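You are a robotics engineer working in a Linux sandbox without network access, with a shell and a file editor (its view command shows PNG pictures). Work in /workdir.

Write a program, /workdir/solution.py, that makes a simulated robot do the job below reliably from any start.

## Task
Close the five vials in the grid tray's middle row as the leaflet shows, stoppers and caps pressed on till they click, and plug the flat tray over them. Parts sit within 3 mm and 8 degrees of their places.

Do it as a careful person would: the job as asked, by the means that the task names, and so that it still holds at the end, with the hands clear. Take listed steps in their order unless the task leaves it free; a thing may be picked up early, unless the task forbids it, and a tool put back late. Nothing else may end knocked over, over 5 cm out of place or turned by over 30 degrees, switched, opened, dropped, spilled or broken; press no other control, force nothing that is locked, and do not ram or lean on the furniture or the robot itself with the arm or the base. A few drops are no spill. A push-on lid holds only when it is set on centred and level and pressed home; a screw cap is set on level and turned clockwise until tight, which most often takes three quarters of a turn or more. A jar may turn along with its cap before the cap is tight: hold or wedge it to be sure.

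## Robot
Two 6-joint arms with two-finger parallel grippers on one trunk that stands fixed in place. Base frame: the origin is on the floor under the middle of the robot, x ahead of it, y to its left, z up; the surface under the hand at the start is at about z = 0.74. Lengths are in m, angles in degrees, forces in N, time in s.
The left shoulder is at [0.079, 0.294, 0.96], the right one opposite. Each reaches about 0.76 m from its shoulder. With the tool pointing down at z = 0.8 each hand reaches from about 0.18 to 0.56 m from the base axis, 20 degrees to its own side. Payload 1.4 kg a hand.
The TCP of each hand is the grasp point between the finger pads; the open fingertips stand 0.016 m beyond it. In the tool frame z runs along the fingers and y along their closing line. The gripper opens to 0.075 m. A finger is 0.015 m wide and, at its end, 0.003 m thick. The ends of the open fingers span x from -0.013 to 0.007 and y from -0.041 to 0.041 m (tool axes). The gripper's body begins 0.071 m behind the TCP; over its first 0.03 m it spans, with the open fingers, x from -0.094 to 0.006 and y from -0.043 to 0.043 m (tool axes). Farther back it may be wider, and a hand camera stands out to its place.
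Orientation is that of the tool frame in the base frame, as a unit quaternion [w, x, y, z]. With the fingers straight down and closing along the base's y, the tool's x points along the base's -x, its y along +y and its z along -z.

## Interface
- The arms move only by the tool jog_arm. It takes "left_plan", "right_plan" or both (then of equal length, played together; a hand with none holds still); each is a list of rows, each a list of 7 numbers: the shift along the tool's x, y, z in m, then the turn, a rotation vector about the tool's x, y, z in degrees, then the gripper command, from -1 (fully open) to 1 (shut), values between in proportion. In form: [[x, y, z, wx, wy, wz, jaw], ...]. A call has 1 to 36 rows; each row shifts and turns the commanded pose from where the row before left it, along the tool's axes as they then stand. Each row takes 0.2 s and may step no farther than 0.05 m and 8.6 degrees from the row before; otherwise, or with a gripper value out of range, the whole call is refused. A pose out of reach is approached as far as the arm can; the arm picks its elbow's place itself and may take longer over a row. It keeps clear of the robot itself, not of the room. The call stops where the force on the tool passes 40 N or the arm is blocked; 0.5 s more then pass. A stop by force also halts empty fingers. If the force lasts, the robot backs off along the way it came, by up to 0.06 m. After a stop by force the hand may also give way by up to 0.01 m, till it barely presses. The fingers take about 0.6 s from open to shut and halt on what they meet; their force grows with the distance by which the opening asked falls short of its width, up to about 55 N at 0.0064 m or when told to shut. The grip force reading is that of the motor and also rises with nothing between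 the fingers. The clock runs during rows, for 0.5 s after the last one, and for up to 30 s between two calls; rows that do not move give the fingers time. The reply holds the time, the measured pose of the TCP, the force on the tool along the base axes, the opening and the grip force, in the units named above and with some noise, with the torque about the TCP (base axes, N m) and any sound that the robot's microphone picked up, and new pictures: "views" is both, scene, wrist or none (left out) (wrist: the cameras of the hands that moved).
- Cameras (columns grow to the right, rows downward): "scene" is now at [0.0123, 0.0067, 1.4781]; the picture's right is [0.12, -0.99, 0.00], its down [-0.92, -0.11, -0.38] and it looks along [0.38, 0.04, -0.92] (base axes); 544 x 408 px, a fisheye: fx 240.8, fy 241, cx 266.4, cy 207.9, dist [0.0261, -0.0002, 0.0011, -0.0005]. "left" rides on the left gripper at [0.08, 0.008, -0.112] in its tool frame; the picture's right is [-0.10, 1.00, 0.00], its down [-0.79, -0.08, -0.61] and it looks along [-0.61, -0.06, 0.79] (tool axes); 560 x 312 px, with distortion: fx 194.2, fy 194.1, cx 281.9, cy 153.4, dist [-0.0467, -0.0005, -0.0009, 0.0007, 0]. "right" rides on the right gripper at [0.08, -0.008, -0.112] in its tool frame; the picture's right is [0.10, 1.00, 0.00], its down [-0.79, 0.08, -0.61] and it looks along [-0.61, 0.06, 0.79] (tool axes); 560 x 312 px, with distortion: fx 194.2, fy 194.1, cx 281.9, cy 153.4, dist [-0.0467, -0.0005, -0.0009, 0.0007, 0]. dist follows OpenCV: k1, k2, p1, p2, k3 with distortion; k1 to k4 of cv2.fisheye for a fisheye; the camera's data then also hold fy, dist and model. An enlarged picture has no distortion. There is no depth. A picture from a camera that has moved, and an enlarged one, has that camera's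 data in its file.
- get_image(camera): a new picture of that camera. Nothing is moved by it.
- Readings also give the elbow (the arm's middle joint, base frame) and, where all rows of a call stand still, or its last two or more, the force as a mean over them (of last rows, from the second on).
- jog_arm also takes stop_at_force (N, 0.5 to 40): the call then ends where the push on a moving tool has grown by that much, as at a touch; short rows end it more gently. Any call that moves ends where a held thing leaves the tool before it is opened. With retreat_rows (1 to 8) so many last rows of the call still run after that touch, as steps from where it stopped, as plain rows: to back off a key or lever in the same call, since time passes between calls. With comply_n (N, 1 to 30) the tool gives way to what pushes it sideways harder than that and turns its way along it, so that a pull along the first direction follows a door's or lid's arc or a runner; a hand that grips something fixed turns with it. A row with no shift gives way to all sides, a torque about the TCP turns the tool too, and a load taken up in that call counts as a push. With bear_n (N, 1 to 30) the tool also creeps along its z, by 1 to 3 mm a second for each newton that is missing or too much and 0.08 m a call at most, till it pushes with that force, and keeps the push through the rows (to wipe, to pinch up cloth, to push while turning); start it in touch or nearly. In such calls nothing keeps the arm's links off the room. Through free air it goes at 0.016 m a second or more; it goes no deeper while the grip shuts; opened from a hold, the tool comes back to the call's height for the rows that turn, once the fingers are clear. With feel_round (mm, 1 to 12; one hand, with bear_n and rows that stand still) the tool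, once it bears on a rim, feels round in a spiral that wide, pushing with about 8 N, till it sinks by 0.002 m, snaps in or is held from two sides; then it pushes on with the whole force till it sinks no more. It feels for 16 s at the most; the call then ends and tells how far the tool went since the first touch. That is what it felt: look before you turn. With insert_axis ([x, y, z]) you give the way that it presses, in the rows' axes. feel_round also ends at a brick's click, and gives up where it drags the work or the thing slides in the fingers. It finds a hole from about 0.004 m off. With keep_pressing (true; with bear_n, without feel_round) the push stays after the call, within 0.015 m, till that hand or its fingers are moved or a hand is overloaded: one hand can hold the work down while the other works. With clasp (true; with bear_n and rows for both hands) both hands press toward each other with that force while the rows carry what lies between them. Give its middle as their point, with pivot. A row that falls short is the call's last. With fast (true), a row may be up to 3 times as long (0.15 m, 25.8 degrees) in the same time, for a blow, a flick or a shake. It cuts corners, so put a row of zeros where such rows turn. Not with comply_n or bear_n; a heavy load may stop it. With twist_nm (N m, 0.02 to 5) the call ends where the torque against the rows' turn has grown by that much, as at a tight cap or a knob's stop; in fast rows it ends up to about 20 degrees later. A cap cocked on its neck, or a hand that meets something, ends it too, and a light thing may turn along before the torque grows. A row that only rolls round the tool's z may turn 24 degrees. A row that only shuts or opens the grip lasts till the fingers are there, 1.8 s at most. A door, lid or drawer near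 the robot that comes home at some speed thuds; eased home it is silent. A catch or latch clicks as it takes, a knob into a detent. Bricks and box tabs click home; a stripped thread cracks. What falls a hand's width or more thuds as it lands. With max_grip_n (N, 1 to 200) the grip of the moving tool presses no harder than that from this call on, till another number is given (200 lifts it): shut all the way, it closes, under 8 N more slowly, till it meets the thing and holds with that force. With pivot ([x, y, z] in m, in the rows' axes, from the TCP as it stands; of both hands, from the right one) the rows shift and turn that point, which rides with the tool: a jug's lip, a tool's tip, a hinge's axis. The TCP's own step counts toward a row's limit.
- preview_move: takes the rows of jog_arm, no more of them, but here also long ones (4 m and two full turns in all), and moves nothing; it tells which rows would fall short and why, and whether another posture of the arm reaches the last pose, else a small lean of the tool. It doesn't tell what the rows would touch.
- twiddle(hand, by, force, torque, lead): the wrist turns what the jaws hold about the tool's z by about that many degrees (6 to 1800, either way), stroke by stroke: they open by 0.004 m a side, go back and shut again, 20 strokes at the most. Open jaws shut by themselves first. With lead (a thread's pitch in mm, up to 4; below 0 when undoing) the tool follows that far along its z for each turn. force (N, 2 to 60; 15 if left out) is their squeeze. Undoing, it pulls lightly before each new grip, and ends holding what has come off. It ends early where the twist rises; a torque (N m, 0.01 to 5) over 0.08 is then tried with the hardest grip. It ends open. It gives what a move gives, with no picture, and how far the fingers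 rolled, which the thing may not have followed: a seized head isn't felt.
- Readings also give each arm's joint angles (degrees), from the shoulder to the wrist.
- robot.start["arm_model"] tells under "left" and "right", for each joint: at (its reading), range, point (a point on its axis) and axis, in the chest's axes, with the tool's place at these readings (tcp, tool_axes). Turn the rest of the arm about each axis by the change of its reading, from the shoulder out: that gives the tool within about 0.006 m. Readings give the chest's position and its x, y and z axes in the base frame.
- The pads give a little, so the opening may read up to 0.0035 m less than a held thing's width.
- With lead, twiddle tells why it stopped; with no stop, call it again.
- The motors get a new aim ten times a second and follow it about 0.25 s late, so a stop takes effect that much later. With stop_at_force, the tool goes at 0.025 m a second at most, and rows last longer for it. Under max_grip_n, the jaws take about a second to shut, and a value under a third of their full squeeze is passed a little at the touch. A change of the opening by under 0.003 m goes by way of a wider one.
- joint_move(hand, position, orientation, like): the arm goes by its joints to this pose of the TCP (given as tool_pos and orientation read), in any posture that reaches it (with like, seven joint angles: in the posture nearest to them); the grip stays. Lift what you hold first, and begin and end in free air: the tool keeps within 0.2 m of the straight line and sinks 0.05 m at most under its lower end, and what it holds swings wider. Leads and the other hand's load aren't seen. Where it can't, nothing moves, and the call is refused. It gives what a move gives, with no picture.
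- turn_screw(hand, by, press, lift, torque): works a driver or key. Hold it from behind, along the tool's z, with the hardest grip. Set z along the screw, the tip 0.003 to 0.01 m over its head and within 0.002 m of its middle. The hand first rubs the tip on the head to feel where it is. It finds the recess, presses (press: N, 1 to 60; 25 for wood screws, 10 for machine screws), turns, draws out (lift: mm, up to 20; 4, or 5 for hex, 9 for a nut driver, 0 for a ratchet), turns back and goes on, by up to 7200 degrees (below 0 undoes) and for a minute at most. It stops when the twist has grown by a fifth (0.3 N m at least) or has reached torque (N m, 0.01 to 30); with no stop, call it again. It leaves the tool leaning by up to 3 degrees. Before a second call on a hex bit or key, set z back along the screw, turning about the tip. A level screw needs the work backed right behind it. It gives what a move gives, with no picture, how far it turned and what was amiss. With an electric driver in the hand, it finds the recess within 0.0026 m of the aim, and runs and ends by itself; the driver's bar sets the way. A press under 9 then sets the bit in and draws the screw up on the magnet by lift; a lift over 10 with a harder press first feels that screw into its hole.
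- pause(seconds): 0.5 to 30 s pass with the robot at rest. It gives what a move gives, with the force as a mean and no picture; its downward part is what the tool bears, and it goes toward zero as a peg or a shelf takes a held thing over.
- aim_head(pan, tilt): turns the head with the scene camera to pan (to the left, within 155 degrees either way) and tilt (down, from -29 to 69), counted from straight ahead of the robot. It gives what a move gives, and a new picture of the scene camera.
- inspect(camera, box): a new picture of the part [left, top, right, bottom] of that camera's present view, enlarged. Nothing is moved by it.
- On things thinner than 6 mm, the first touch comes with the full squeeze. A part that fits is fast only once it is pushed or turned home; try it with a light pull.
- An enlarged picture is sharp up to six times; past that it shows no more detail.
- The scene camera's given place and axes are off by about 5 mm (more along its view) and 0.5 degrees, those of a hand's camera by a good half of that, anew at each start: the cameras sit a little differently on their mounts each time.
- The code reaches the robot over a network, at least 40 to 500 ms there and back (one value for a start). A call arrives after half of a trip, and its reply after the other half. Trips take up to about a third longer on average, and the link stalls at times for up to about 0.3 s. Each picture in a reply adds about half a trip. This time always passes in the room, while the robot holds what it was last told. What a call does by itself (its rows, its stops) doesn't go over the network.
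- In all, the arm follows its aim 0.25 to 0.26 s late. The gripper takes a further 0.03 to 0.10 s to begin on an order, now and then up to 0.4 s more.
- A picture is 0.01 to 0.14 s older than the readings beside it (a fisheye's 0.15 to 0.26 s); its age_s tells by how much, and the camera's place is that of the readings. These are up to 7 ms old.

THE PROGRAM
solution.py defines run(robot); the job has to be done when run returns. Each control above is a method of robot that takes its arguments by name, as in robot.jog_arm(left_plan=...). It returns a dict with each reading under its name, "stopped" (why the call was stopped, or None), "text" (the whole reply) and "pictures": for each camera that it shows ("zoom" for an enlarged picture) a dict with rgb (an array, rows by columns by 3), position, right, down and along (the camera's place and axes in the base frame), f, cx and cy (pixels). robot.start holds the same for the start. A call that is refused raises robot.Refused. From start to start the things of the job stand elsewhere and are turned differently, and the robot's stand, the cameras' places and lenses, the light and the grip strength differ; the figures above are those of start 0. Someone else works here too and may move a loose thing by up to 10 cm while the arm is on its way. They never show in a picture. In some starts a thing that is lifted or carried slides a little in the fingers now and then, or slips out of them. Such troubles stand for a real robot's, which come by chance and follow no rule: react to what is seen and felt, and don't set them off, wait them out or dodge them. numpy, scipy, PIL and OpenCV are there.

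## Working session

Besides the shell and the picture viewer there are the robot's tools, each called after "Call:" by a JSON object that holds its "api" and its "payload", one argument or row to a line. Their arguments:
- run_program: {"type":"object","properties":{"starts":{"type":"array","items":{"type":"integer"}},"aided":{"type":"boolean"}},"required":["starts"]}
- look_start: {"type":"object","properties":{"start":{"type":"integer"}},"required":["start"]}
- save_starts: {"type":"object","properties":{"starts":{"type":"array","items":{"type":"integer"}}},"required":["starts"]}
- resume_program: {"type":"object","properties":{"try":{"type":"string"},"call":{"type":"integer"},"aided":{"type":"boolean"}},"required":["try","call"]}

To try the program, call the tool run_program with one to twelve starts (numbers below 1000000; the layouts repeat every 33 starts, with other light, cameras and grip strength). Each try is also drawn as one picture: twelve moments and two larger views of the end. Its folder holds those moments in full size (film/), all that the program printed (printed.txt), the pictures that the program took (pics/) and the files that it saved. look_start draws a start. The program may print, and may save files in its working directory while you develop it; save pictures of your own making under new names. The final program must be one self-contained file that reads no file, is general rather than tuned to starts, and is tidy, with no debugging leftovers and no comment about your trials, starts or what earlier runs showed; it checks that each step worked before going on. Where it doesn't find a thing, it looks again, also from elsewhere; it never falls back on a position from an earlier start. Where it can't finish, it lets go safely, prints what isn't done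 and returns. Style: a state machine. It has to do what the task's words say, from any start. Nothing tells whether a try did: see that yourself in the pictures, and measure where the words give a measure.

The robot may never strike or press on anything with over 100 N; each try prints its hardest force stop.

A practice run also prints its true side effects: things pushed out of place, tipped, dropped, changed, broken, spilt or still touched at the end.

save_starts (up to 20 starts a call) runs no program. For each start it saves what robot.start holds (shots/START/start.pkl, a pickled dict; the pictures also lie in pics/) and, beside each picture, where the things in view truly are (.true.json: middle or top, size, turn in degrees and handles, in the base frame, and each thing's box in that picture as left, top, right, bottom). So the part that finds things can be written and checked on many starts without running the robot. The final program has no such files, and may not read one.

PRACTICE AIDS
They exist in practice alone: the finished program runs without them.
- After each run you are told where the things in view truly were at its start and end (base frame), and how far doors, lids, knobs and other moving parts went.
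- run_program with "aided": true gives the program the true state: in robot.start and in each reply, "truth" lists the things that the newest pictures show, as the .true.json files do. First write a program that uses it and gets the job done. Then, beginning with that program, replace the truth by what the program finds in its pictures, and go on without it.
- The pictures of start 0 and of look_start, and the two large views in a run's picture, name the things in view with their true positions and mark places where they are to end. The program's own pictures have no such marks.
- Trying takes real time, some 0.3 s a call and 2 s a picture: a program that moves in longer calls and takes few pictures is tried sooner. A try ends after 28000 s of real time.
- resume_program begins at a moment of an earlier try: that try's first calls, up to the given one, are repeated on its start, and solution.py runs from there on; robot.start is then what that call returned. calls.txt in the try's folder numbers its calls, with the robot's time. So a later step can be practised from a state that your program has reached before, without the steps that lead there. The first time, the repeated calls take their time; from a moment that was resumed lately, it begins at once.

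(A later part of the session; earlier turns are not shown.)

```bash
cd /workdir && cat src/27_survey.py && cat dev/t9.py dev/env.py dev/build.sh dev/exp_head.py dev/e_res.py dev/ed.py
```

```text
# ---------------------------------------------------------------- finding things on the table

def level_grid(middle, half, pace, height):
    """Points of a level grid; rows run along x, columns along y."""
    xs, ys = (np.arange(m - h, m + h, pace) for m, h in zip(middle, np.broadcast_to(half, 2)))
    return np.stack(np.broadcast_arrays(xs[:, None], ys, height), -1)


def opened(mask, size):
    return cv2.morphologyEx(mask.astype(np.uint8), cv2.MORPH_OPEN, cv2.getStructuringElement(cv2.MORPH_ELLIPSE, (size, size)))


def hole_spots(view, near, radius):
    """Round dark spots of a hole's size on the level of the tray's top."""
    pace = 1.5 * MM
    grid = level_grid(near[:2], radius, pace, TRAY_TOP)
    white = whiteness(view.sample(grid))
    dark = opened(white < 0.82 * cv2.morphologyEx(white, cv2.MORPH_CLOSE, np.ones((27, 27))), 3)
    _, _, stats, middles = cv2.connectedComponentsWithStats(dark)
    area = stats[:, 4] * pace ** 2 / (np.pi * HOLE_RADIUS ** 2)
    fill = stats[:, 4] / stats[:, 2:4].max(1).clip(1) ** 2
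    spots = middles[(area > 0.55) & (area < 1.6) & (fill > 0.55)]
    return grid[0, 0] + np.c_[spots[:, ::-1] * pace, np.zeros(len(spots))]


def tray_guesses(spots, expected, count=8):
    """The placements of the hole grid that explain most spots, each with its pairs (spot, hole)."""
    seen, model = spots[:, 0] + 1j * spots[:, 1], HOLES[:, 0] + 1j * HOLES[:, 1]
    guesses = []
    for a, b in itertools.permutations(seen, 2):
        factor = (b - a) / HOLE_PITCH
        if factor.imag < 0 or not 0.82 < abs(factor) < 1.2:
            continue
        for middle in a - factor * model:
            gaps = abs(seen[:, None] - middle - factor * model)
            near = np.flatnonzero(gaps.min(1) < 10 * MM)
            score = (1 - gaps.min(1)[near] / (20 * MM)).sum() - 10 * abs(middle - complex(*expected[:2]))
            guesses.append((score, middle, np.angle(factor), near, gaps.argmin(1)[near]))
    kept = []
    for _, middle, angle, near, holes in sorted(guesses, key=lambda guess: -guess[0]):
        if len(near) < 4 or len(kept) == count:
            break
        pose = spun(Z, angle) + [middle.real, middle.imag, TRAY_TOP]
        if all(norm(pose(SOCKETS) - other(SOCKETS)).max() > 25 * MM for other, _, _ in kept):
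            kept.append((pose, spots[near], HOLES[holes]))
    return kept


def find_tray(view, near, radius, spread):
    """The best match of the grid tray within `radius` of a point, or None."""
    matches, white = [], whiteness(view.rgb)
    for guess, spots, holes in tray_guesses(hole_spots(view, near, radius + 0.15), near):
        pixels = view.project(spots)
        step = robust_fit(lambda x: (view.project(guess.stepped(x)(holes)) - pixels).ravel(),
                          np.zeros(6), np.asarray(spread), 1.5, 6)
        matches.append(match_edges(view, white, tray_outline, guess, spread,
                                   (3 * MM, 1.5 * MM, 0), 0.08, start=guess.stepped(step)))
    best = best_of(matches)
    return best if best.share > 0.45 and best.count > 70 else None


class TableMap(View):
    """Pictures from one place, redrawn as if the camera looked straight down; later ones replace earlier ones."""
    PACE = 1.25 * MM
    ON_TABLE = np.array([0.03, 0.03, 1e-4, 1e-3, 1e-3, 0.2])

    def __init__(self, views, middle, half):
        grid = level_grid(middle, half, self.PACE, TABLE)
        rgb, seen = views[0].sample(grid), views[0].shows(views[0].project(grid))
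        coarse = rgb.copy()
        for view in views[1:]:
            part = view.shows(view.project(grid))
            fine = view.sample(grid)[part]
            rgb[part] = fine * np.median((coarse[part][::7] + 1) / (fine[::7] + 1), 0)
        eye = views[0].pose.p
        cy, cx, f = (eye - grid[0, 0]) / self.PACE
        super().__init__({"rgb": rgb, "f": f, "cx": cx, "cy": cy, "position": eye, "right": Y, "down": X, "along": -Z})
        self.grid = grid
        self.clear &= seen
        self.compare_with_table()

    def compare_with_table(self):
        """Gives each pixel its colour relative to the bare table near it, and marks what is not table."""
        logs = np.log(cv2.GaussianBlur(self.rgb, (0, 0), 0.8) + 8)
        green = (logs[..., 1] - logs[..., 0] > 0.08) & (logs[..., 1] > logs[..., 2] - 0.1) & (self.clear > 0)
        table = np.median(logs[green][::11], 0) if green.sum() > 500 else np.zeros(3)
        for _ in range(2):
            self.light = (logs - table)[..., 1]
            self.red, _, self.blue = np.moveaxis(logs - table, 2, 0) - self.light
            bare = (np.hypot(self.red, self.blue) < 0.12) & (self.light > -0.6) & (self.clear > 0)
            sums = cv2.resize(np.dstack([logs, bare]) * bare[..., None], None, fx=1 / 8, fy=1 / 8, interpolation=cv2.INTER_AREA)
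            sums = cv2.GaussianBlur(sums, (0, 0), 5) + 0.01 * sums.mean((0, 1)) + 1e-9
            table = cv2.resize(sums[..., :3] / sums[..., 3:], bare.shape[::-1])
        self.bare = opened(bare, 3) > 0
        self.top = np.zeros_like(self.clear)
        for patch in sorted(self.patches(opened(bare, 9), 0.01), key=len)[-1:]:
            cv2.fillConvexPoly(self.top, cv2.convexHull(patch.astype(np.int32)), 1)

    def patches(self, mask, least, most=np.inf):
        """Pixels of the connected parts of a mask whose areas lie between the bounds."""
        _, labels, stats, _ = cv2.connectedComponentsWithStats(mask.astype(np.uint8) & self.clear)
        return [np.argwhere(labels[top:top + height, left:left + width] == label)[:, ::-1] + [left, top]
                for label, (left, top, width, height, area) in enumerate(stats)
                if label and least < area * self.PACE ** 2 < most]

    def find_cover(self, white):
        """Tries the cover upright, on either side and upside down on every long white patch."""
        image, matches = greyness(self.rgb) + self.light, []
        for patch in self.patches(opened((self.light + self.red > white - 0.25) & ~self.bare, 5) & self.top, 15e-4, 0.03):
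            middle, sides, angle = cv2.minAreaRect(patch.astype(np.float32))
            yaw = -angle * DEG + (np.pi / 2 if sides[0] > sides[1] else 0)
            for tilt, lift in ((0, 4 * MM), (90, 0), (-90, 0), (180, 0), (165, 0), (-165, 0)) if max(sides) * self.PACE > 0.2 else ():
                pose = spun(Z, yaw) @ COVERS.resting(tilt * DEG) + Z * (TABLE + lift)
                face = np.r_[pose(SLAB.centre)[:2], pose(SLAB.points)[:, 2].max() - 6 * MM]
                guess = pose + (self.on_level(middle, face[2]) - face)
                matches.append(match_edges(self, image, COVER.outline, guess, [0.03, 0.03, 3 * MM, 0.08, 0.08, 0.1],
                                           (10 * MM, 5 * MM, 3 * MM, 0), 0.15, centre=COVER.centre))
        best = best_of(matches)
        return best.pose if best.share > 0.4 else None

    def find_stand(self):
        places = self.grid[::3, ::3][(opened(~self.bare, 25) & self.top)[::3, ::3] > 0]
        left = cv2.distanceTransform(1 - opened(~self.bare & self.clear & self.top, 7), cv2.DIST_L2, 3) * self.PACE
        places = places[self.value(left, places) < 45 * MM]
        if not len(places):
            return None
        image = greyness(self.rgb)
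        guess = seek(self, image, STAND.outline, Pose(places), 4 * MM, 0.05)
        match = match_edges(self, image, STAND.outline, guess, self.ON_TABLE, (6 * MM, 3 * MM, 0), 0.12)
        return match.pose if match.share > 0.4 else None

    def value(self, image, points):
        at = np.clip(self.project(points) + 0.5, 0, self.size - 1).astype(int)
        return image[at[..., 1], at[..., 0]]

    def find_parts(self, white):
        near_top = cv2.dilate(self.top, np.ones((9, 9)))
        grey = (abs(self.blue) < 0.35) & ~self.bare
        marks = ((CAPS, self.blue > 0.45, 350, 1000, 7), (STOPPERS, grey & (self.light < -0.55), 170, 520, 9),
                 (VIALS, grey & (self.light + self.red > white - 0.42), 230, 800, 12))
        things = []
        for kind, mask, least, most, height in marks:
            image = kind.feature(self.rgb)
            for patch in self.patches(opened(mask, 7) & near_top, least * MM ** 2, most * MM ** 2):
                guess = Pose(self.on_level(patch.mean(0), TABLE + height * MM) - Z * height * MM)
                match = match_edges(self, image, kind.shape.outline, guess, self.ON_TABLE * [1, 1, 1, 1, 1, 1e-3],
                                    (4 * MM, 0), 2 * kind.contrast)
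                DEBUG.append((kind.name, match, len(patch) * 1.25 ** 2))
                if match.share > 0.4:
                    things.append(Thing(kind.shape, match.pose))
                    self.hide(*things[-1], 3)
        return things

    def find_clutter(self):
        """Upright cylinders round all that is neither table nor a known thing, and tall boxes for the large."""
        things, eye = [], self.pose.p
        for patch in self.patches(opened(~self.bare & self.clear & self.top, 7), 2.5e-4):
            points = self.on_level(patch, TABLE)
            frame = spun(Z, bearing(points.mean(0) - eye)) + [*eye[:2], TABLE]
            local = frame.inverse(points)
            (near, right, _), (far, left, _) = local.min(0), local.max(0)
            radius = (left - right) / 2
            if radius < 55 * MM:
                height = max(1.3 * (far - near - 2 * radius) / far * (eye[2] - TABLE), 10 * MM) + 6 * MM
                block = Block((radius / MM + 2, 0), (radius / MM + 2, height / MM))
                things.append(Thing(Shape(block), frame @ Pose([near + radius, left - radius, 0])))
            else:
                middle, sides, angle = cv2.minAreaRect((points[:, :2] / MM).astype(np.float32))
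                block = Block((1, 0), (1, min(max(sides), 280)), half=np.array(sides) / 2)
                things.append(Thing(Shape(block), spun(Z, angle * DEG) + [middle[0] * MM, middle[1] * MM, TABLE]))
        return things


def find_leaflet(view, tray):
    """The board that stands behind the tray, or None."""
    image = whiteness(view.rgb)
    feet = spread_out(Pose([tray.p[0] + 0.13, tray.p[1], TABLE]), np.eye(3), 0.22, 7 * MM)
    match = best_of(match_edges(view, image, LEAFLET.outline,
                                seek(view, image, LEAFLET.outline, feet @ spun(Z, yaw) @ LEAFLET_LEAN, 7 * MM, 0.05),
                                TableMap.ON_TABLE, (20 * MM, 10 * MM, 0), 0.08) for yaw in np.arange(-15, 16, 5) * DEG)
    return match.pose if match.share > 0.35 else None


DEBUG = []
from env import *
import time
ims=[]
for s in [int(a) for a in sys.argv[1:]] or (0,1,2,3,4,5,7,8,9,10,14,16):
    L=load_log(f'runs/005_start{s}'); t0=time.time(); DEBUG.clear()
    V=[View(L[2][2]['pictures']['scene'])]+[View(r['pictures']['zoom']) for n,k,r in L[3:9]]
    M=TableMap(V,[0.56,-0.03],[0.41,0.63]); t1=time.time()
    T=find_tray(M,np.array([.55,0,TRAY_TOP]),0.25,M.ON_TABLE).pose; white=np.median(M.value(M.light+M.red,T(HOLES+[.022,.019,0]))); th=[Thing(TRAY,T)]; M.hide(TRAY,T); t2=time.time()
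    V[0].hide(TRAY,T,0); lf=find_leaflet(V[0],T); th.append(Thing(LEAFLET,lf)); M.hide(LEAFLET,lf,4); t3=time.time()
    c=M.find_cover(white); t4=time.time()
    if c is not None: th.append(Thing(COVER,c)); M.hide(COVER,c)
    st=M.find_stand(); t5=time.time()
    if st is not None: th.append(Thing(STAND,st)); M.hide(STAND,st)
    P=M.find_parts(white); C=M.find_clutter(); t6=time.time()
    t=[t for n,k,r in L for t in r.get('truth',[]) if 'cover' in t['name']][0]; tt=[t for n,k,r in L for t in r.get('truth',[]) if 'grid' in t['name']][0]
    print(s,'white',round(white,2),[sum(p.shape is k.shape for p in P) for k in SMALL_PARTS],len(C),'cover',c is not None and ((c(COVER.centre)-t['centre']-(T.p-tt['centre'])*[1,1,0])*1e3,round(c.tilt/DEG),t['tilt']),np.diff([t0,t1,t2,t3,t4,t5,t6]).round(1),{k.name:(min([round(m.share,2) for n,m,a in DEBUG if n==k.name],default=0),[int(f([a for n,m,a in DEBUG if n==k.name],default=0)) for f in (min,max)]) for k in SMALL_PARTS})
    im=M.rgb.clip(0,255).astype('uint8'); im[M.top==0]//=2
    for x,col in [(x,(255,0,0)) for x in th+P]+[(x,(255,0,255)) for x in C]: draw(M,x.pose(x.shape.outline(x.pose.inverse(M.pose.p))[0]),col,im)
    ims.append(im[::-1,::-1])
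mont(ims,cols=3,size=660)
import sys,glob; sys.path.insert(0,'/workdir/dev')
import os; os.chdir("/workdir"); os.path.exists("pics/a.png") and os.remove("pics/a.png")
from base import load_log,quat_R
from mont import mont
from plot import plot
for _f in sorted(glob.glob('/workdir/src/*.py')): exec(compile(open(_f).read(),_f,'exec'))
np.set_printoptions(suppress=True,precision=2,linewidth=200)
def draw(v,pts,col=(255,0,0),im=None,k=1):
    if im is None: im=cv2.resize(v.rgb.astype('uint8'),None,fx=k,fy=k,interpolation=cv2.INTER_CUBIC)
    for p in (v.project(pts)+.5)*k-.5:
        if abs(p).max()<1e4: cv2.circle(im,(int(round(p[0])),int(round(p[1]))),1,col,-1)
    return im
def extra(r):
    return [l for l in r['text'].split('\n') if not l.startswith(('t:','left_','right_','chest','head pan')) and 'allow a turn' not in l and 'times; it has' not in l]
#!/bin/bash
cd /workdir; cat src/*.py > solution.py
if [ -n "$1" ]; then cat dev/exp_head.py "$@" >> solution.py; fi
python3 -m py_compile solution.py


import sys; sys.path.insert(0,'/workdir/dev')
from base import Rec
np.set_printoptions(suppress=True,precision=1,linewidth=200)
import pickle
def show(a,tag=''):
    r=a.reply; print(tag,r['t'],a.read.p*1e3,'F',a.force,'w',a.opening,r['stopped'] or '',[l for l in r['text'].split('\n') if not l.startswith(('t:','left_','right_','chest','head pan')) and 'allow a turn' not in l] or '')
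def tr(a):
    r=a.robot.get_image(camera=a.side); print('   TRUTH',[(t['name'][-7:],t['centre'],t['tilt']) for t in r['truth'] if norm(np.array(t['centre'])-a.read.p)<0.06])
def resumed(robot,run,side):
    now=robot.start; robot=Rec(robot); robot.start=pickle.load(open(f'/workdir/runs/{run}/log.pkl','rb'))[2]
    a=Arm(robot,side); a.take(now); a.aim=a.read; a.asked_opening=0
    return robot,a
def sub(path,*pairs):
    s=open(path).read()
    for a,b in zip(pairs[::2],pairs[1::2]):
        assert s.count(a)==1,(s.count(a),a)
        s=s.replace(a,b)
    open(path,'w').write(s)
def between(path,a,b,new):
    s=open(path).read(); i=s.index(a); j=s.index(b,i) if b else len(s)
    open(path,'w').write(s[:i]+new+s[j:])
```

```bash
cd /workdir && cat dev/old_arm.py dev/base.py dev/e_common.py dev/e1.py
```

```text
# ---------------------------------------------------------------- arms

class Trouble(Exception):
    """A step did not work out as expected."""


class Chain:
    """Kinematics of one arm, from the robot's own model of it."""
    JOINTS = [0, 1, 3, 4, 5, 6]

    def __init__(self, model, chest):
        self.home = np.array(model["at"])[self.JOINTS] * DEG
        self.low, self.high = np.array(model["range"])[self.JOINTS].T * DEG
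        self.points = np.array(model["point"])[self.JOINTS] + chest
        self.axes = unit(np.array(model["axis"])[self.JOINTS])
        u, _, v = np.linalg.svd(np.array(model["tool_axes"]).T)
        self.tool = Pose(np.array(model["tcp"]) + chest, u @ v)

    def forward(self, q):
        """The tool's pose and Jacobian."""
        link, axes, points = Pose(), [], []
        for axis, point, angle in zip(self.axes, self.points, q - self.home):
            axes.append(link.R @ axis)
            points.append(link(point))
            R = turn(axis * angle)
            link = link @ Pose(point - R @ point, R)
        tool = link @ self.tool
        return tool, np.r_[np.cross(axes, tool.p - np.array(points)).T, np.array(axes).T]

    def solve(self, goal):
        """Joint angles, elbow up, that reach the pose, or None."""
        swing = wrap(bearing(goal.p - 0.2 * goal.R[:, 2] - self.points[0]) - bearing(self.points[3] - self.points[0]))
        q = np.r_[self.home[0] + swing * self.axes[0, 2], np.array([40, 80, 40, 90, 0]) * DEG]
        weight = np.array([1, 1, 1, 0.2, 0.2, 0.2])
        before = np.inf
        for _ in range(30):
            tool, jacobian = self.forward(q)
            miss, jacobian = tool.step_to(goal) * weight, jacobian * weight[:, None]
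            if norm(miss) < 0.05 * MM:
                return q
            if norm(miss) > 0.98 * before:
                break
            before = norm(miss)
            step = jacobian.T @ np.linalg.solve(jacobian @ jacobian.T + 1e-4 * np.eye(6), miss)
            q = np.clip(q + step * min(1, 0.6 / abs(step).max()), self.low, self.high)
        return None


def rows_between(start, goal, jaw, pace, least=1):
    shift, spin = goal.p - start.p, turn_of(start.R.T @ goal.R)
    count = int(max(least, np.ceil(norm(shift) / pace), np.ceil(norm(spin) / min(8 * DEG, 5 * pace))))
    return [[*map(float, shift @ start.R @ turn(spin * i / count) / count),
             *map(float, spin / count / DEG), float(jaw)] for i in range(count)]


class Arm:
    """One arm, moved in true poses: a model fitted to its camera's pictures corrects the readings."""
    OPEN = 75 * MM
    # joint zeros, sag of the pitch joints, shift and turn at the tool, shift and turn of the head camera's frame
    SPREAD = np.r_[np.array([1.2, 1.5, 1.5, 3, 2, 3, 0.6, 0.6, 0.6, 0.4, 0.5]) * DEG, [0.7 * MM] * 3,
                   [0.3 * DEG] * 3, 8 * MM, 8 * MM, 2 * MM, 0.4 * DEG]

    def __init__(self, robot, side):
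        self.robot, self.side = robot, side
        self.chain = Chain(robot.start["arm_model"][side], np.array(robot.start["chest position"]))
        self.errors = np.zeros(len(self.SPREAD))
        self.sightings = []
        self.take(robot.start)
        self.aim = self.read
        self.asked_opening = self.opening
        self.lens = robot.start["pictures"][side]
        self.given_mount = self.mount = self.read.inverse @ View(self.lens).pose

    def take(self, reply):
        w, x, y, z = reply[self.side + "_orientation"]
        self.read = Pose(reply[self.side + "_tool_pos"], Rotation.from_quat([x, y, z, w]).as_matrix())
        self.q = np.array(reply[self.side + "_joint angles"])[Chain.JOINTS] * DEG
        self.opening = reply[self.side + "_gripper_width"]
        self.force = np.array(reply.get(self.side + "_mean force", reply[self.side + "_ft_force"]))
        self.reply = reply

    def corrected(self, read, q, errors):
        upper, fore, hand = np.sin(np.cumsum(q[1:4]) - [0, 0.24, 0])
        sag = errors[6:11] + np.array([0.4, 0.3, 0.6, 0.9, 0.5]) * DEG
        bent = q + errors[:6] + [0, sag[0] * upper + sag[1] * fore, sag[2] * fore, sag[3] * hand,
                                 sag[4] * np.cos(q[4]), 0]
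        tool = self.chain.forward(bent)[0] @ self.chain.forward(q)[0].inverse @ read
        return Pose(errors[17:20], turn(Z * errors[20])) @ tool @ Pose().stepped(errors[11:17])

    @property
    def pose(self):
        return self.corrected(self.read, self.q, self.errors)

    def reading_for(self, goal):
        """The reading and joint angles at which the tool truly is at `goal`; the angles are None out of reach."""
        read, q = goal, self.chain.solve(goal)
        for _ in range(2):
            if q is not None:
                read = goal @ self.corrected(read, q, self.errors).inverse @ read
                q = self.chain.solve(read)
        return read, q

    def learn(self, true_pose):
        """Refits the error model with the tool's present true pose; gives the sightings' misses in mm."""
        self.sightings.append((self.read, self.q, true_pose))
        weight = np.r_[[1 / MM] * 3, [4 / DEG] * 3]

        def misses(errors):
            return np.concatenate([self.corrected(read, q, errors).step_to(seen) * weight
                                   for read, q, seen in self.sightings])

        for scale in (5.0, 1.2):
            self.errors = robust_fit(misses, self.errors, self.SPREAD * scale, scale, 2)
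        return norm(misses(self.errors).reshape(-1, 6)[:, :3])

    def jog(self, rows, **options):
        for first in range(0, len(rows), 36):
            self.take(self.robot.jog_arm(**{self.side + "_plan": rows[first:first + 36]}, **options))
            if self.reply["stopped"] or "out of reach" in self.reply["text"]:
                self.aim = self.read
                return False
        return True

    def drive(self, aims, pace=30 * MM, opening=None, rest=0, **options):
        """Takes the commanded pose through `aims`; tells whether it got there."""
        if opening is not None:
            self.asked_opening = opening
        jaw = np.clip(1 - 2 * self.asked_opening / self.OPEN, -1, 1)
        rows = []
        for aim in aims:
            rows += rows_between(self.aim, aim, jaw, pace)
            self.aim = aim
        return self.jog(rows + [[0, 0, 0, 0, 0, 0, float(jaw)]] * rest, **options)

    def go(self, *goals, pace=30 * MM, opening=None, rest=0):
        """Moves through free air along straight lines."""
        if not self.drive([self.reading_for(goal)[0] for goal in goals], pace, opening, rest):
            raise Trouble(f"the {self.side} arm stopped short: {self.reply['stopped'] or 'out of reach'}")
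        self.aim = self.aim.stepped(0.3 * self.aim.step_to(self.read))

    def nudge(self, step, pace=5 * MM, rest=1, **options):
        """Adds a shift, or a shift and a turn, to the commanded pose."""
        return self.drive([self.aim.stepped(np.r_[step, np.zeros(6 - len(step))])], pace, rest=rest, **options)

    def settle(self, goal, within, point=np.zeros(3), tries=10):
        """Corrects for the joints' friction till a point of the tool is where it would be at `goal`."""
        for _ in range(tries):
            miss, step = goal(point) - self.pose(point), self.pose.step_to(goal)
            if norm(miss / within) < 1 and norm(step[3:]) < 1.2 * DEG:
                return True
            self.nudge(np.r_[0.7 * miss, 0.4 * step[3:]])
        return norm((goal(point) - self.pose(point)) / within) < 1

    def grip(self, opening, force=200):
        self.drive([], opening=opening, rest=3, max_grip_n=force)

    def as_view(self, picture):
        view = View(picture)
        read = view.pose @ self.given_mount.inverse
        view.tool = self.corrected(read, self.q, self.errors)
        view.pose = view.tool @ self.mount
        for slab in finger_slabs(self.opening, 0.8 * MM):
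            view.mask(view.tool(slab))
        return view

    def look(self):
        return self.as_view(self.robot.get_image(camera=self.side)["pictures"][self.side])

    def enlarge(self, point, radius):
        box = View(self.lens, self.pose @ self.mount).box_around(point, radius)
        return self.robot.inspect(camera=self.side, box=box)["pictures"]["zoom"]

    def look_at(self, point, radius):
        return self.as_view(self.enlarge(point, radius))

    def find_mount(self):
        """Finds where the camera sits from a picture of the open fingertips."""
        view = View(self.enlarge(self.pose(Z * 8 * MM), 32 * MM), self.given_mount)
        match = max((match_edges(view, darkness(view.rgb), lambda eye: fingertips_outline(eye, self.OPEN), Pose(shift),
                                 [0.02] * 3 + [0.5 * DEG] * 3, (6 * MM, 3 * MM, MM, 0, 0), 0.12)
                     for shift in (0 * X, 4 * MM * X, -4 * MM * X)), key=lambda each: each.count)
        if match.share > 0.6:
            self.mount = match.pose.inverse @ self.given_mount
        return match.share > 0.6
import numpy as np, pickle, time
from scipy.spatial.transform import Rotation as Rot
def quat_R(q): return Rot.from_quat([q[1],q[2],q[3],q[0]]).as_matrix()
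def rv_R(v): return Rot.from_rotvec(v).as_matrix()
def R_rv(R): return Rot.from_matrix(R).as_rotvec()
def tool_R(yaw,pitch):
    """fingers down, leaning by pitch toward heading yaw"""
    return rv_R([0,0,np.radians(yaw)])@rv_R([0,-np.radians(pitch),0])@np.diag([-1.,1,-1])
class Kin:
    J=[0,1,3,4,5,6]
    def __init__(s,m,chest):
        s.at=np.radians(np.array(m['at'])[s.J]); s.rng=np.radians(np.array(m['range'])[s.J])
        s.pt=np.array(m['point'])[s.J]+chest; a=np.array(m['axis'])[s.J]; s.ax=a/np.linalg.norm(a,axis=1)[:,None]
        s.tcp=np.array(m['tcp'])+chest; u,_,v=np.linalg.svd(np.array(m['tool_axes']).T); s.R=u@v
    def fk(s,q,jac=False):
        R=np.eye(3);t=np.zeros(3);A=[];P=[]
        for i in range(6):
            A.append(R@s.ax[i]);P.append(R@s.pt[i]+t)
            Ri=rv_R(s.ax[i]*(q[i]-s.at[i])); t=t+R@(s.pt[i]-Ri@s.pt[i]); R=R@Ri
        p=R@s.tcp+t; Rt=R@s.R
        if jac:
            A=np.array(A);P=np.array(P)
            return p,Rt,np.vstack([np.cross(A,p-P).T,A.T])
        return p,Rt
    def ik(s,p,R,q=None):
        q=s.at.copy() if q is None else q.copy()
        for _ in range(60):
            p0,R0,J=s.fk(q,True); e=np.r_[p-p0,0.2*R_rv(R@R0.T)]
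            if np.linalg.norm(e)<1e-5: break
            J[3:]*=0.2
            d=J.T@np.linalg.solve(J@J.T+1e-5*np.eye(6),e); d*=min(1,0.3/np.abs(d).max())
            q=np.clip(q+d,s.rng[:,0],s.rng[:,1])
        return q,np.linalg.norm(e)
def project(c,P):
    P=np.asarray(P,float); d=(P-c['position'])@np.array([c['right'],c['down'],c['along']]).T
    x,y=d[...,0]/d[...,2],d[...,1]/d[...,2]
    m=c.get('model')
    if m=='fisheye':
        r=np.hypot(x,y)+1e-12; th=np.arctan(r);k=c['dist']; s=th*(1+k[0]*th**2+k[1]*th**4+k[2]*th**6+k[3]*th**8)/r; x,y=x*s,y*s
    elif m=='radial':
        k=c['dist'];r2=x*x+y*y;s=1+k[0]*r2+k[1]*r2**2+k[4]*r2**3
        x,y=x*s+2*k[2]*x*y+k[3]*(r2+2*x*x),y*s+k[2]*(r2+2*y*y)+2*k[3]*x*y
    return np.stack([c['cx']+c['f']*x,c['cy']+c.get('fy',c['f'])*y],-1)
def ray(c,uv):
    uv=np.asarray(uv,float); x=(uv[...,0]-c['cx'])/c['f']; y=(uv[...,1]-c['cy'])/c.get('fy',c['f'])
    if c.get('model'):
        import cv2
        K=np.array([[c['f'],0,c['cx']],[0,c['fy'],c['cy']],[0,0,1.]])
        fn=cv2.fisheye.undistortPoints if c['model']=='fisheye' else cv2.undistortPoints
        o=fn(uv.reshape(-1,1,2),K,np.array(c['dist'],float)).reshape(uv.shape); x,y=o[...,0],o[...,1]
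    return np.stack([x,y,np.ones_like(x)],-1)@np.array([c['right'],c['down'],c['along']])
def on_plane(c,uv,z):
    d=ray(c,uv); p=np.array(c['position']); return p+d*((z-p[2])/d[...,2])[...,None]
def rows_between(p0,R0,p1,R1,jaw,step=0.04,turn=7.0,n=None):
    rv=R_rv(R0.T@R1)
    if n is None: n=max(1,int(np.ceil(np.linalg.norm(p1-p0)/step)),int(np.ceil(np.degrees(np.linalg.norm(rv))/turn)))
    rows=[];R=R0
    for i in range(n):
        rows.append([*map(float,R.T@(p1-p0)/n),*map(float,np.degrees(rv)/n),float(jaw)]); R=R@rv_R(rv/n)
    return rows
class Rec:
    """records every call and reply"""
    def __init__(s,robot): s.r=robot; s.log=[('start',{},robot.start)]; s.start=robot.start; s.Refused=robot.Refused; s.f=open('log.pkl','wb'); pickle.dump(s.log[0],s.f)
    def __getattr__(s,n):
        def f(**k):
            t=time.time(); r=getattr(s.r,n)(**k); r['wall']=time.time()-t
            pickle.dump((n,k,r),s.f); s.f.flush(); return r
        return f
def load_log(path):
    out=[]
    with open(path+'/log.pkl','rb') as f:
        while True:
            try: out.append(pickle.load(f))
            except EOFError: return out
def zoom_box(c,P,radius):
    """box of camera c whose enlargement is a square window about P"""
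    A=np.array([c['right'],c['down'],c['along']]); d=A@(np.array(P)-c['position']); m=d[:2]/d[2]; h=radius/d[2]
    return window_box(c,m,h)
def window_box(c,m,h):
    A=np.array([c['right'],c['down'],c['along']])
    want=np.r_[m-h,m+h]; px=lambda x,y: project(c,c['position']+np.array([x,y,1])@A)
    box=np.array([px(m[0]-h,m[1])[0],px(m[0],m[1]-h)[1],px(m[0]+h,m[1])[0],px(m[0],m[1]+h)[1]])
    for _ in range(8):
        d=ray(c,box[[[0,1],[2,1],[0,3],[2,3]]])@A.T; d=d[:,:2]/d[:,2:]
        box+=0.5*c['f']*(want-np.r_[d.min(0),d.max(0)])/(1+(m@m if c['model']=='fisheye' else 0))
    H,W=c['rgb'].shape[:2]
    return [int(round(v)) for v in np.clip(box,0,[W,H,W,H])]
class Hand:
    def __init__(s,robot,h):
        s.r=robot;s.h=h;s.last=robot.start;s.jaw=-1 if robot.start[h+'_gripper_width']>0.07 else 1; s.sync()
    def pose(s,r=None):
        r=r or s.last; return np.array(r[s.h+'_tool_pos']),quat_R(r[s.h+'_orientation'])
    def sync(s): s.p,s.R=s.pose()
    def go(s,p,R=None,jaw=None,step=0.03,turn=6,hold=0,n=None,**k):
        p=np.array(p,float); R=s.R if R is None else R; s.jaw=s.jaw if jaw is None else jaw
        rows=rows_between(s.p,s.R,p,R,s.jaw,step,turn,n)+[[0,0,0,0,0,0,s.jaw]]*hold
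        for i in range(0,len(rows),36):
            s.last=s.r.jog_arm(**{s.h+'_plan':rows[i:i+36]},**{'views':'none',**k})
        s.p,s.R=p,R; return s.last
    def show(s,tag=''):
        p,R=s.pose(); r=s.last
        print(tag,'t',r['t'],'cmd',np.round(s.p*1e3,1),'err',np.round((p-s.p)*1e3,1),np.round(np.degrees(R_rv(R@s.R.T)),1),'F',r[s.h+'_ft_force'],'w',r[s.h+'_gripper_width'],r['stopped'] or '')
def setup(robot,sides):
    A={h:Arm(robot,h) for h in ('left','right')}
    park={'left':Pose([0.16,0.55,1.0],leaning(65*DEG,10*DEG)),'right':Pose([0.16,-0.55,1.0],leaning(-65*DEG,10*DEG))}
    for h in A: A[h].go(park[h])
    r=robot.aim_head(pan=0,tilt=66); S=View(r['pictures']['scene'])
    TR={(t['name'],tuple(t['centre'])):t for t in r['truth']+robot.start['truth']}
    t=[t for t in TR.values() if 'grid' in t['name']][0]
    v=View(robot.inspect(camera='scene',box=S.box_around(np.array(t['centre']),0.16))['pictures']['zoom'])
    m=find_tray(v,np.array(t['centre']),0.05,[.05,.05,1e-4,1e-3,1e-3,.2]); T=m.pose; off=np.r_[(T.p-t['centre'])[:2],0]
    for h in sides:
        a=A[h]; out=[]
        for i,(dx,dy,z,dh,p) in enumerate(((-.08,0,.90,0,25),(-.07,.06,.84,-35,25),(-.05,-.05,.84,35,35),(-.02,0,.86,0,45),(-.12,0,.84,0,10),(-.05,0,.84,-20,30))):
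            P=np.r_[T.p[:2]+[dx,dy],z]; hd=bearing(P-a.chain.points[0])
            while True:
                g=Pose(P,leaning(hd+dh*DEG,p*DEG)); q=a.chain.solve(g)
                if q is not None and q[2]>30*DEG and q[3]<80*DEG: break
                P=P-0.01*turn(Z*hd)@X
            a.go(g,rest=4)
            if i==0: print(h,'mount',a.find_mount(),(a.mount.p-a.given_mount.p)*1e3)
            v=a.look(); m=find_tray(v,T.p,0.05,[.05]*3+[.1]*3)
            if m: out=a.learn(T@m.pose.inverse@v.tool)
        print(h,'cal',out,a.errors[:6]/DEG)
        a.go(a.pose+Z*0.04)
        if h!=sides[-1]: a.go(park[h])
    return A,T,[(k[0],np.r_[k[1][:2],TABLE]+off) for k in TR],park,S
KIND={'vial':(VIAL,vial_outline,greyness,0.04,29*MM,7*MM),'stopper':(STOPPER,STOPPER.outline,darkness,0.05,11*MM,5*MM),'cap':(CAP,CAP.outline,blueness,0.06,8*MM,5.5*MM)}
def pad_point(pitch,depth):
    """tool point `depth` above the lowest corner, in the middle of the pad's level section"""
    up=leaning(0,pitch).T@Z; back=np.linspace(0,.03,61)[:,None]; x=np.linspace(-.03,FINGER_FLAT,74)[None]
    P=np.stack(np.broadcast_arrays(x,0*x,FINGER_TIP-back),-1)[x>=finger_flare(back)]; h=P@up; h-=h.min()
    return P[abs(h-depth)<0.3*MM].mean(0)
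def see(a,kind,guess,radius,spread,axes=None,search=None):
    sh,ol,feat,con,gh,dep=KIND[kind]
    v=a.look_at(guess(Z*sh.height/2),max(sh.height/2,sh.radius)+radius); im=feat(v.rgb)
    st=seek(v,im,ol,guess,search or radius,con)
    return match_edges(v,im,ol,guess,spread,(2*MM,MM,.5*MM,.3*MM),con,axes,st)
def pick(a,kind,p,heading,pitch,force=200):
    sh,ol,feat,con,gh,dep=KIND[kind]; R=leaning(heading,pitch); pp=pad_point(pitch,dep)
    G=lambda p:Pose(p+Z*gh-R@pp,R)
    a.go(Pose(np.r_[G(p).p[:2],0.86],R),G(p)+Z*(sh.height-gh+0.02),opening=2*sh.radius+0.016,rest=3)
    m=see(a,kind,Pose(p),0.018,[.02,.02,.02,.01,.01,1e-4]); print(kind,'seen',(m.pose.p-p)*1e3,round(m.share,2),m.count); p=m.pose.p
    a.settle(G(p)+Z*(sh.height-gh+0.012),2*MM,pp,4)
    a.nudge(G(p).p+Z*3*MM-a.pose.p,pace=8*MM); a.settle(G(p)+Z*2*MM,1.5*MM,pp,4)
    m=see(a,kind,Pose(p),0.007,[.02,.02,.02,.01,.01,1e-4]); print('  near',(m.pose.p-p)*1e3,round(m.share,2),m.count); p=m.pose.p
    t=a.reply['t']; ok=a.settle(G(p),0.8*MM,pp); print('  settle',ok,round(a.reply['t']-t),(a.pose(pp)-G(p)(pp))*1e3)
    a.grip(0,force); m=see(a,kind,Pose(p),0.007,[.02,.02,.02,.1,.1,1e-4]); print('  gripped',a.opening,(m.pose.p-p)*1e3,round(m.pose.tilt/DEG,1),round(m.share,2),m.count)
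    held=a.pose.inverse@m.pose
    a.go(a.pose+Z*0.02,Pose(np.r_[a.pose.p[:2],0.86],R),pace=0.02)
    return held
def tell(a,tag,ref,held):
    r=a.reply; print('   ',tag,((a.pose@held).p-ref)*1e3,'F',a.force,'w',a.opening,r['stopped'] or '',[l for l in r['text'].split('\n') if not l.startswith(('t:','left_','right_','chest','head pan')) and 'allow a turn' not in l] or '')
def truth(a,kind,ref):
    r=a.robot.get_image(camera=a.side); t=min((t for t in r['truth'] if t['name'].endswith(kind)),key=lambda t:norm(np.array(t['centre'])-ref),default=None)
    print('    TRUTH',t and (t['centre'],t['tilt'],t['foot_top_z']),[t['centre'] for t in r['truth'] if 'grid' in t['name']])
def hover(a,kind,held,T,k,z,heading,pitch):
    R=leaning(heading,pitch); G=lambda T,held,dz:Pose(T(HOLES[k])+Z*(z+dz)-R@held.p,R)
    a.go(Pose(np.r_[G(T,held,0).p[:2],0.86],R),G(T,held,0.012),rest=3); a.settle(G(T,held,0.005),1.5*MM,held.p,4)
    v=a.look(); m=match_edges(v,whiteness(v.rgb),tray_outline,T,[.02,.02,.02,.02,.02,.1],(4*MM,2*MM,0,0),0.08)
    print('  tray',(m.pose(HOLES[k])-T(HOLES[k]))*1e3,round(m.pose.tilt/DEG,1),round(m.share,2),m.count); T=m.pose
    g=a.pose@held; m=see(a,kind,g,0.007,[.02,.02,.02,.1,.1,1e-4],search=0.004); print('  held',(m.pose.p-g.p)*1e3,round(m.pose.tilt/DEG,1),round(m.share,2),m.count)
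    if m.share>0.6: held=a.pose.inverse@m.pose
    t=a.reply['t']; ok=a.settle(G(T,held,0.003),np.array([.5,.5,1.5])*MM,held.p,15); ref=T(HOLES[k])+Z*z; tell(a,f'settled {ok} {a.reply["t"]-t:.0f}',ref,held)
    return held,ref
def run(robot):
    robot=Rec(robot); A,T,things,park,S=setup(robot,('right','left')); a=A['left']; base=a.chain.points[0]
    for k,pitch in ((3,20*DEG),(2,40*DEG)):
      for kind,z in (('vial',0),('stopper',None),('cap',None)):
        c=[t for t in things if t[0].endswith(kind)]; t=min(c,key=lambda t:norm(t[1]-base) if kind=='vial' else -min(norm(t[1]-0.07*unit(t[1]-base)*[1,1,0]-u[1]) for u in things if u[0].endswith('vial')))
        things=[u for u in things if u is not t]
        held=pick(a,kind,t[1],bearing(t[1]-base),pitch)
        hd=0.5*bearing(T(HOLES[k])-base)
        held,ref=hover(a,kind,held,T,k,top if z is None else z,hd,pitch); aim=a.aim
        for i in range(20):
            a.nudge(-Z*(3 if kind=='vial' else 2)*MM,rest=0); tell(a,'down',ref,held)
            if a.force[2]>8: break
        a.look_at(ref,0.025)
        a.nudge(Z*5*MM); a.grip(a.opening+8*MM); a.go(a.pose+Z*0.025,pace=0.01); truth(a,kind,ref); a.look_at(ref,0.025)
        if kind=='vial':
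            r=robot.get_image(camera='left'); top=min((t for t in r['truth'] if t['name'].endswith(kind)),key=lambda t:norm(np.array(t['centre'])-ref))['foot_top_z'][1]-TRAY_TOP
        else:
            a.grip(4*MM); tip=Pose([FINGER_FLAT-MM,0,FINGER_TIP]); R=a.pose.R; G=Pose(ref+Z*0.016-R@tip.p,R); a.go(G); a.settle(G,MM,tip.p)
            for i in range(25):
                a.nudge(-Z*3*MM,rest=0); tell(a,'press',ref,tip)
                if a.force[2]>31 or a.reply['stopped'] or 'click' in a.reply['text']: break
            a.go(G+Z*0.01,pace=0.01); truth(a,kind,ref); a.look_at(ref,0.025)
            if kind=='stopper': top+=4*MM
        a.go(Pose(np.r_[a.pose.p[:2],0.86],a.pose.R))
```

```bash
cd /workdir && python3 dev/t9.py 0 2 5 9 16 7 && cat dev/mont.py dev/t3.py && python3 - <<'E'
import pickle
s=pickle.load(open('/workdir/shots/0/start.pkl','rb'))
print(s.keys()); print(s['arm_model']['left'])
E
```

```text
0 white 0.67 [3, 6, 5] 11 cover (array([ 1.07, -1.48,  0.83]), 180, 180) [0.9 0.2 0.4 0.2 0.1 0.1] {'vial': (0.1, [284, 442]), 'stopper': (0.38, [203, 443]), 'cap': (0.89, [621, 692])}
2 white 0.86 [2, 5, 5] 12 cover (array([ 1.76, -3.57,  2.03]), 4, 0) [0.8 0.2 0.4 0.1 0.1 0.1] {'vial': (0.22, [239, 735]), 'stopper': (0.11, [334, 390]), 'cap': (0.93, [695, 798])}
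5 white 0.87 [0, 4, 5] 16 cover (array([-1.85, -5.98,  2.23]), 4, 0) [0.7 0.2 0.3 0.1 0.1 0.1] {'vial': (0, [0, 0]), 'stopper': (0.21, [209, 409]), 'cap': (0.71, [596, 645])}
9 white 0.61 [5, 5, 5] 8 cover (array([ -0.87, -10.07,  -1.72]), 164, 164) [0.7 0.2 0.4 0.1 0.1 0.1] {'vial': (0.05, [276, 528]), 'stopper': (0.74, [306, 385]), 'cap': (0.89, [592, 646])}
16 white 0.84 [3, 6, 5] 11 cover (array([ 2.47, -1.28,  0.11]), 90, 90) [0.7 0.2 0.3 0.1 0.1 0.1] {'vial': (0.26, [234, 654]), 'stopper': (0.46, [339, 406]), 'cap': (0.89, [645, 706])}
7 white 0.75 [4, 5, 5] 11 cover (array([-4.07,  4.29,  4.47]), 1, 0) [0.8 0.2 0.4 0.2 0.1 0.1] {'vial': (0.32, [250, 421]), 'stopper': (0.2, [173, 417]), 'cap': (0.83, [576, 620])}
import sys
from PIL import Image, ImageDraw
import numpy as np
def mont(ims,out='/workdir/pics/a.png',cols=3,size=None,labels=None):
    ims=[Image.open(x) if isinstance(x,str) else (Image.fromarray(np.ascontiguousarray(x)) if isinstance(x,np.ndarray) else x) for x in ims]
    if size: ims=[i.resize((size,int(i.height*size/i.width)),Image.LANCZOS) for i in ims]
    w=max(i.width for i in ims);h=max(i.height for i in ims); cols=min(cols,len(ims))
    W=Image.new('RGB',(w*cols,h*((len(ims)+cols-1)//cols)))
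    for i,im in enumerate(ims):
        W.paste(im,(w*(i%cols),h*(i//cols)))
        if labels: ImageDraw.Draw(W).text((w*(i%cols)+3,h*(i//cols)+3),str(labels[i]),fill=(255,255,0),font_size=14,stroke_width=1,stroke_fill=(0,0,0))
    W.save(out)
if __name__=='__main__':
    cols=int(sys.argv[1]);size=int(sys.argv[2]); f=sys.argv[3:]
    mont(f,cols=cols,size=size or None,labels=[x.split('/')[-1][:-4] for x in f])
import sys; sys.path.insert(0,'dev')
from base import *
np.set_printoptions(suppress=True,linewidth=220,precision=2)
out=pickle.load(open('dev/cal.pkl','rb'))
for key,(D,m,ch) in out.items():
    K=Kin(m,np.array(ch)); h=key[1]
    L=[r for n,k,r in load_log(f'runs/007_start{key[0]}') if h+'_plan' in k]
    for d in D:
        i=[i for i,r in enumerate(L) if np.allclose(r[h+'_tool_pos'],d['p'])][0]; pr=L[i-1]
        v=np.r_[d['p']-pr[h+'_tool_pos'],R_rv(d['R']@quat_R(pr[h+'_orientation']).T)]
        J=K.fk(d['q'],True)[2]; d['dq']=np.linalg.solve(J,v); d['tau']=J.T@np.r_[d['F'],d['T']]
    D=[d for d in D if d['res']<0.35 and d['n']>150]
    Y=np.array([np.r_[(d['p2']-d['p'])*1e3,np.degrees(R_rv(d['R2']@d['R'].T))] for d in D])
    good=np.linalg.norm(Y[:,:3]-np.median(Y[:,:3],0),axis=1)<20; D=[d for d,g in zip(D,good) if g]; Y=Y[good]
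    print(key,len(D),'tau',np.median([abs(d['tau']) for d in D],0))
    W=np.array([1,1,1,3,3,3.])
    def feats(d,mode):
        J=K.fk(d['q'],True)[2].copy(); J[:3]*=1e3*np.pi/180; R=d['R']; Z=np.zeros((3,3))
        F=[J,np.block([[R,Z],[Z,R]])*[2,2,2,.3,.3,.3],np.eye(6)[:,[0,1,2,5]]*[.4,.4,.3,.3]]
        q=d['q']; a=q[1]; b=q[1]+q[2]-0.24; cc=q[1]+q[2]+q[3]
        F.append(np.stack([J[:,1]*np.sin(a),J[:,1]*np.sin(b),J[:,2]*np.sin(b),J[:,3]*np.sin(cc),J[:,4]*np.cos(q[4])],1))
        if mode==1: F.append(J*np.tanh(d['dq']/0.02))
        if mode==2: F.append(J*d['tau'])
        return np.hstack(F)
    for mode in (1,2):
        A=np.array([feats(d,mode) for d in D]); M=(A*W[:,None]).reshape(-1,A.shape[2]); y=(Y*W).ravel()
        x=np.linalg.solve(M.T@M+0.2*np.eye(M.shape[1]),M.T@y); print('   ',mode,(Y-A@x).std(0),x[6:9]*2,x[16:21],x[21:])
dict_keys(['stopped', 'text', 't', 'left_tool_pos', 'left_orientation', 'left_ft_force', 'left_wrist_torque', 'left_gripper_width', 'left_gripper_force', 'left_joint angles', 'left_elbow', 'right_tool_pos', 'right_orientation', 'right_ft_force', 'right_wrist_torque', 'right_gripper_width', 'right_gripper_force', 'right_joint angles', 'right_elbow', 'chest position', 'chest axes', 'head pan, tilt', 'pictures', 'arm_model'])
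{'at': [18.54, 16.82, 0.0, 89.03, 73.86, 90.26, 17.94], 'range': [[-148.0, 173.0], [-88.0, 118.0], [0.0, 0.0], [2.0, 175.0], [-88.0, 88.0], [2.0, 178.0], [-118.0, 118.0]], 'point': [[0.06, 0.3, -0.0409], [0.079, 0.2936, 0.0], [0.079, 0.2936, 0.0], [0.1514, 0.2693, 0.2527], [0.3904, 0.1892, 0.2435], [0.4282, 0.1765, 0.1697], [0.391, 0.1892, 0.1342]], 'axis': [[0.0, 0.0, -1.0], [0.3179, 0.9481, 0.0], [0.0, 0.0, 0.0], [0.3179, 0.9481, 0.0], [0.3179, 0.9481, 0.0], [0.9481, -0.3179, 0.0051], [-0.0063, -0.0026, 1.0]], 'slides': [False, False, False, False, False, False, False], 'tcp': [0.3478, 0.19, 0.003], 'tool_axes': [[-0.9999, 0.0105, -0.0063], [0.0105, 0.9999, 0.0027], [0.0063, 0.0026, -1.0]]}
```

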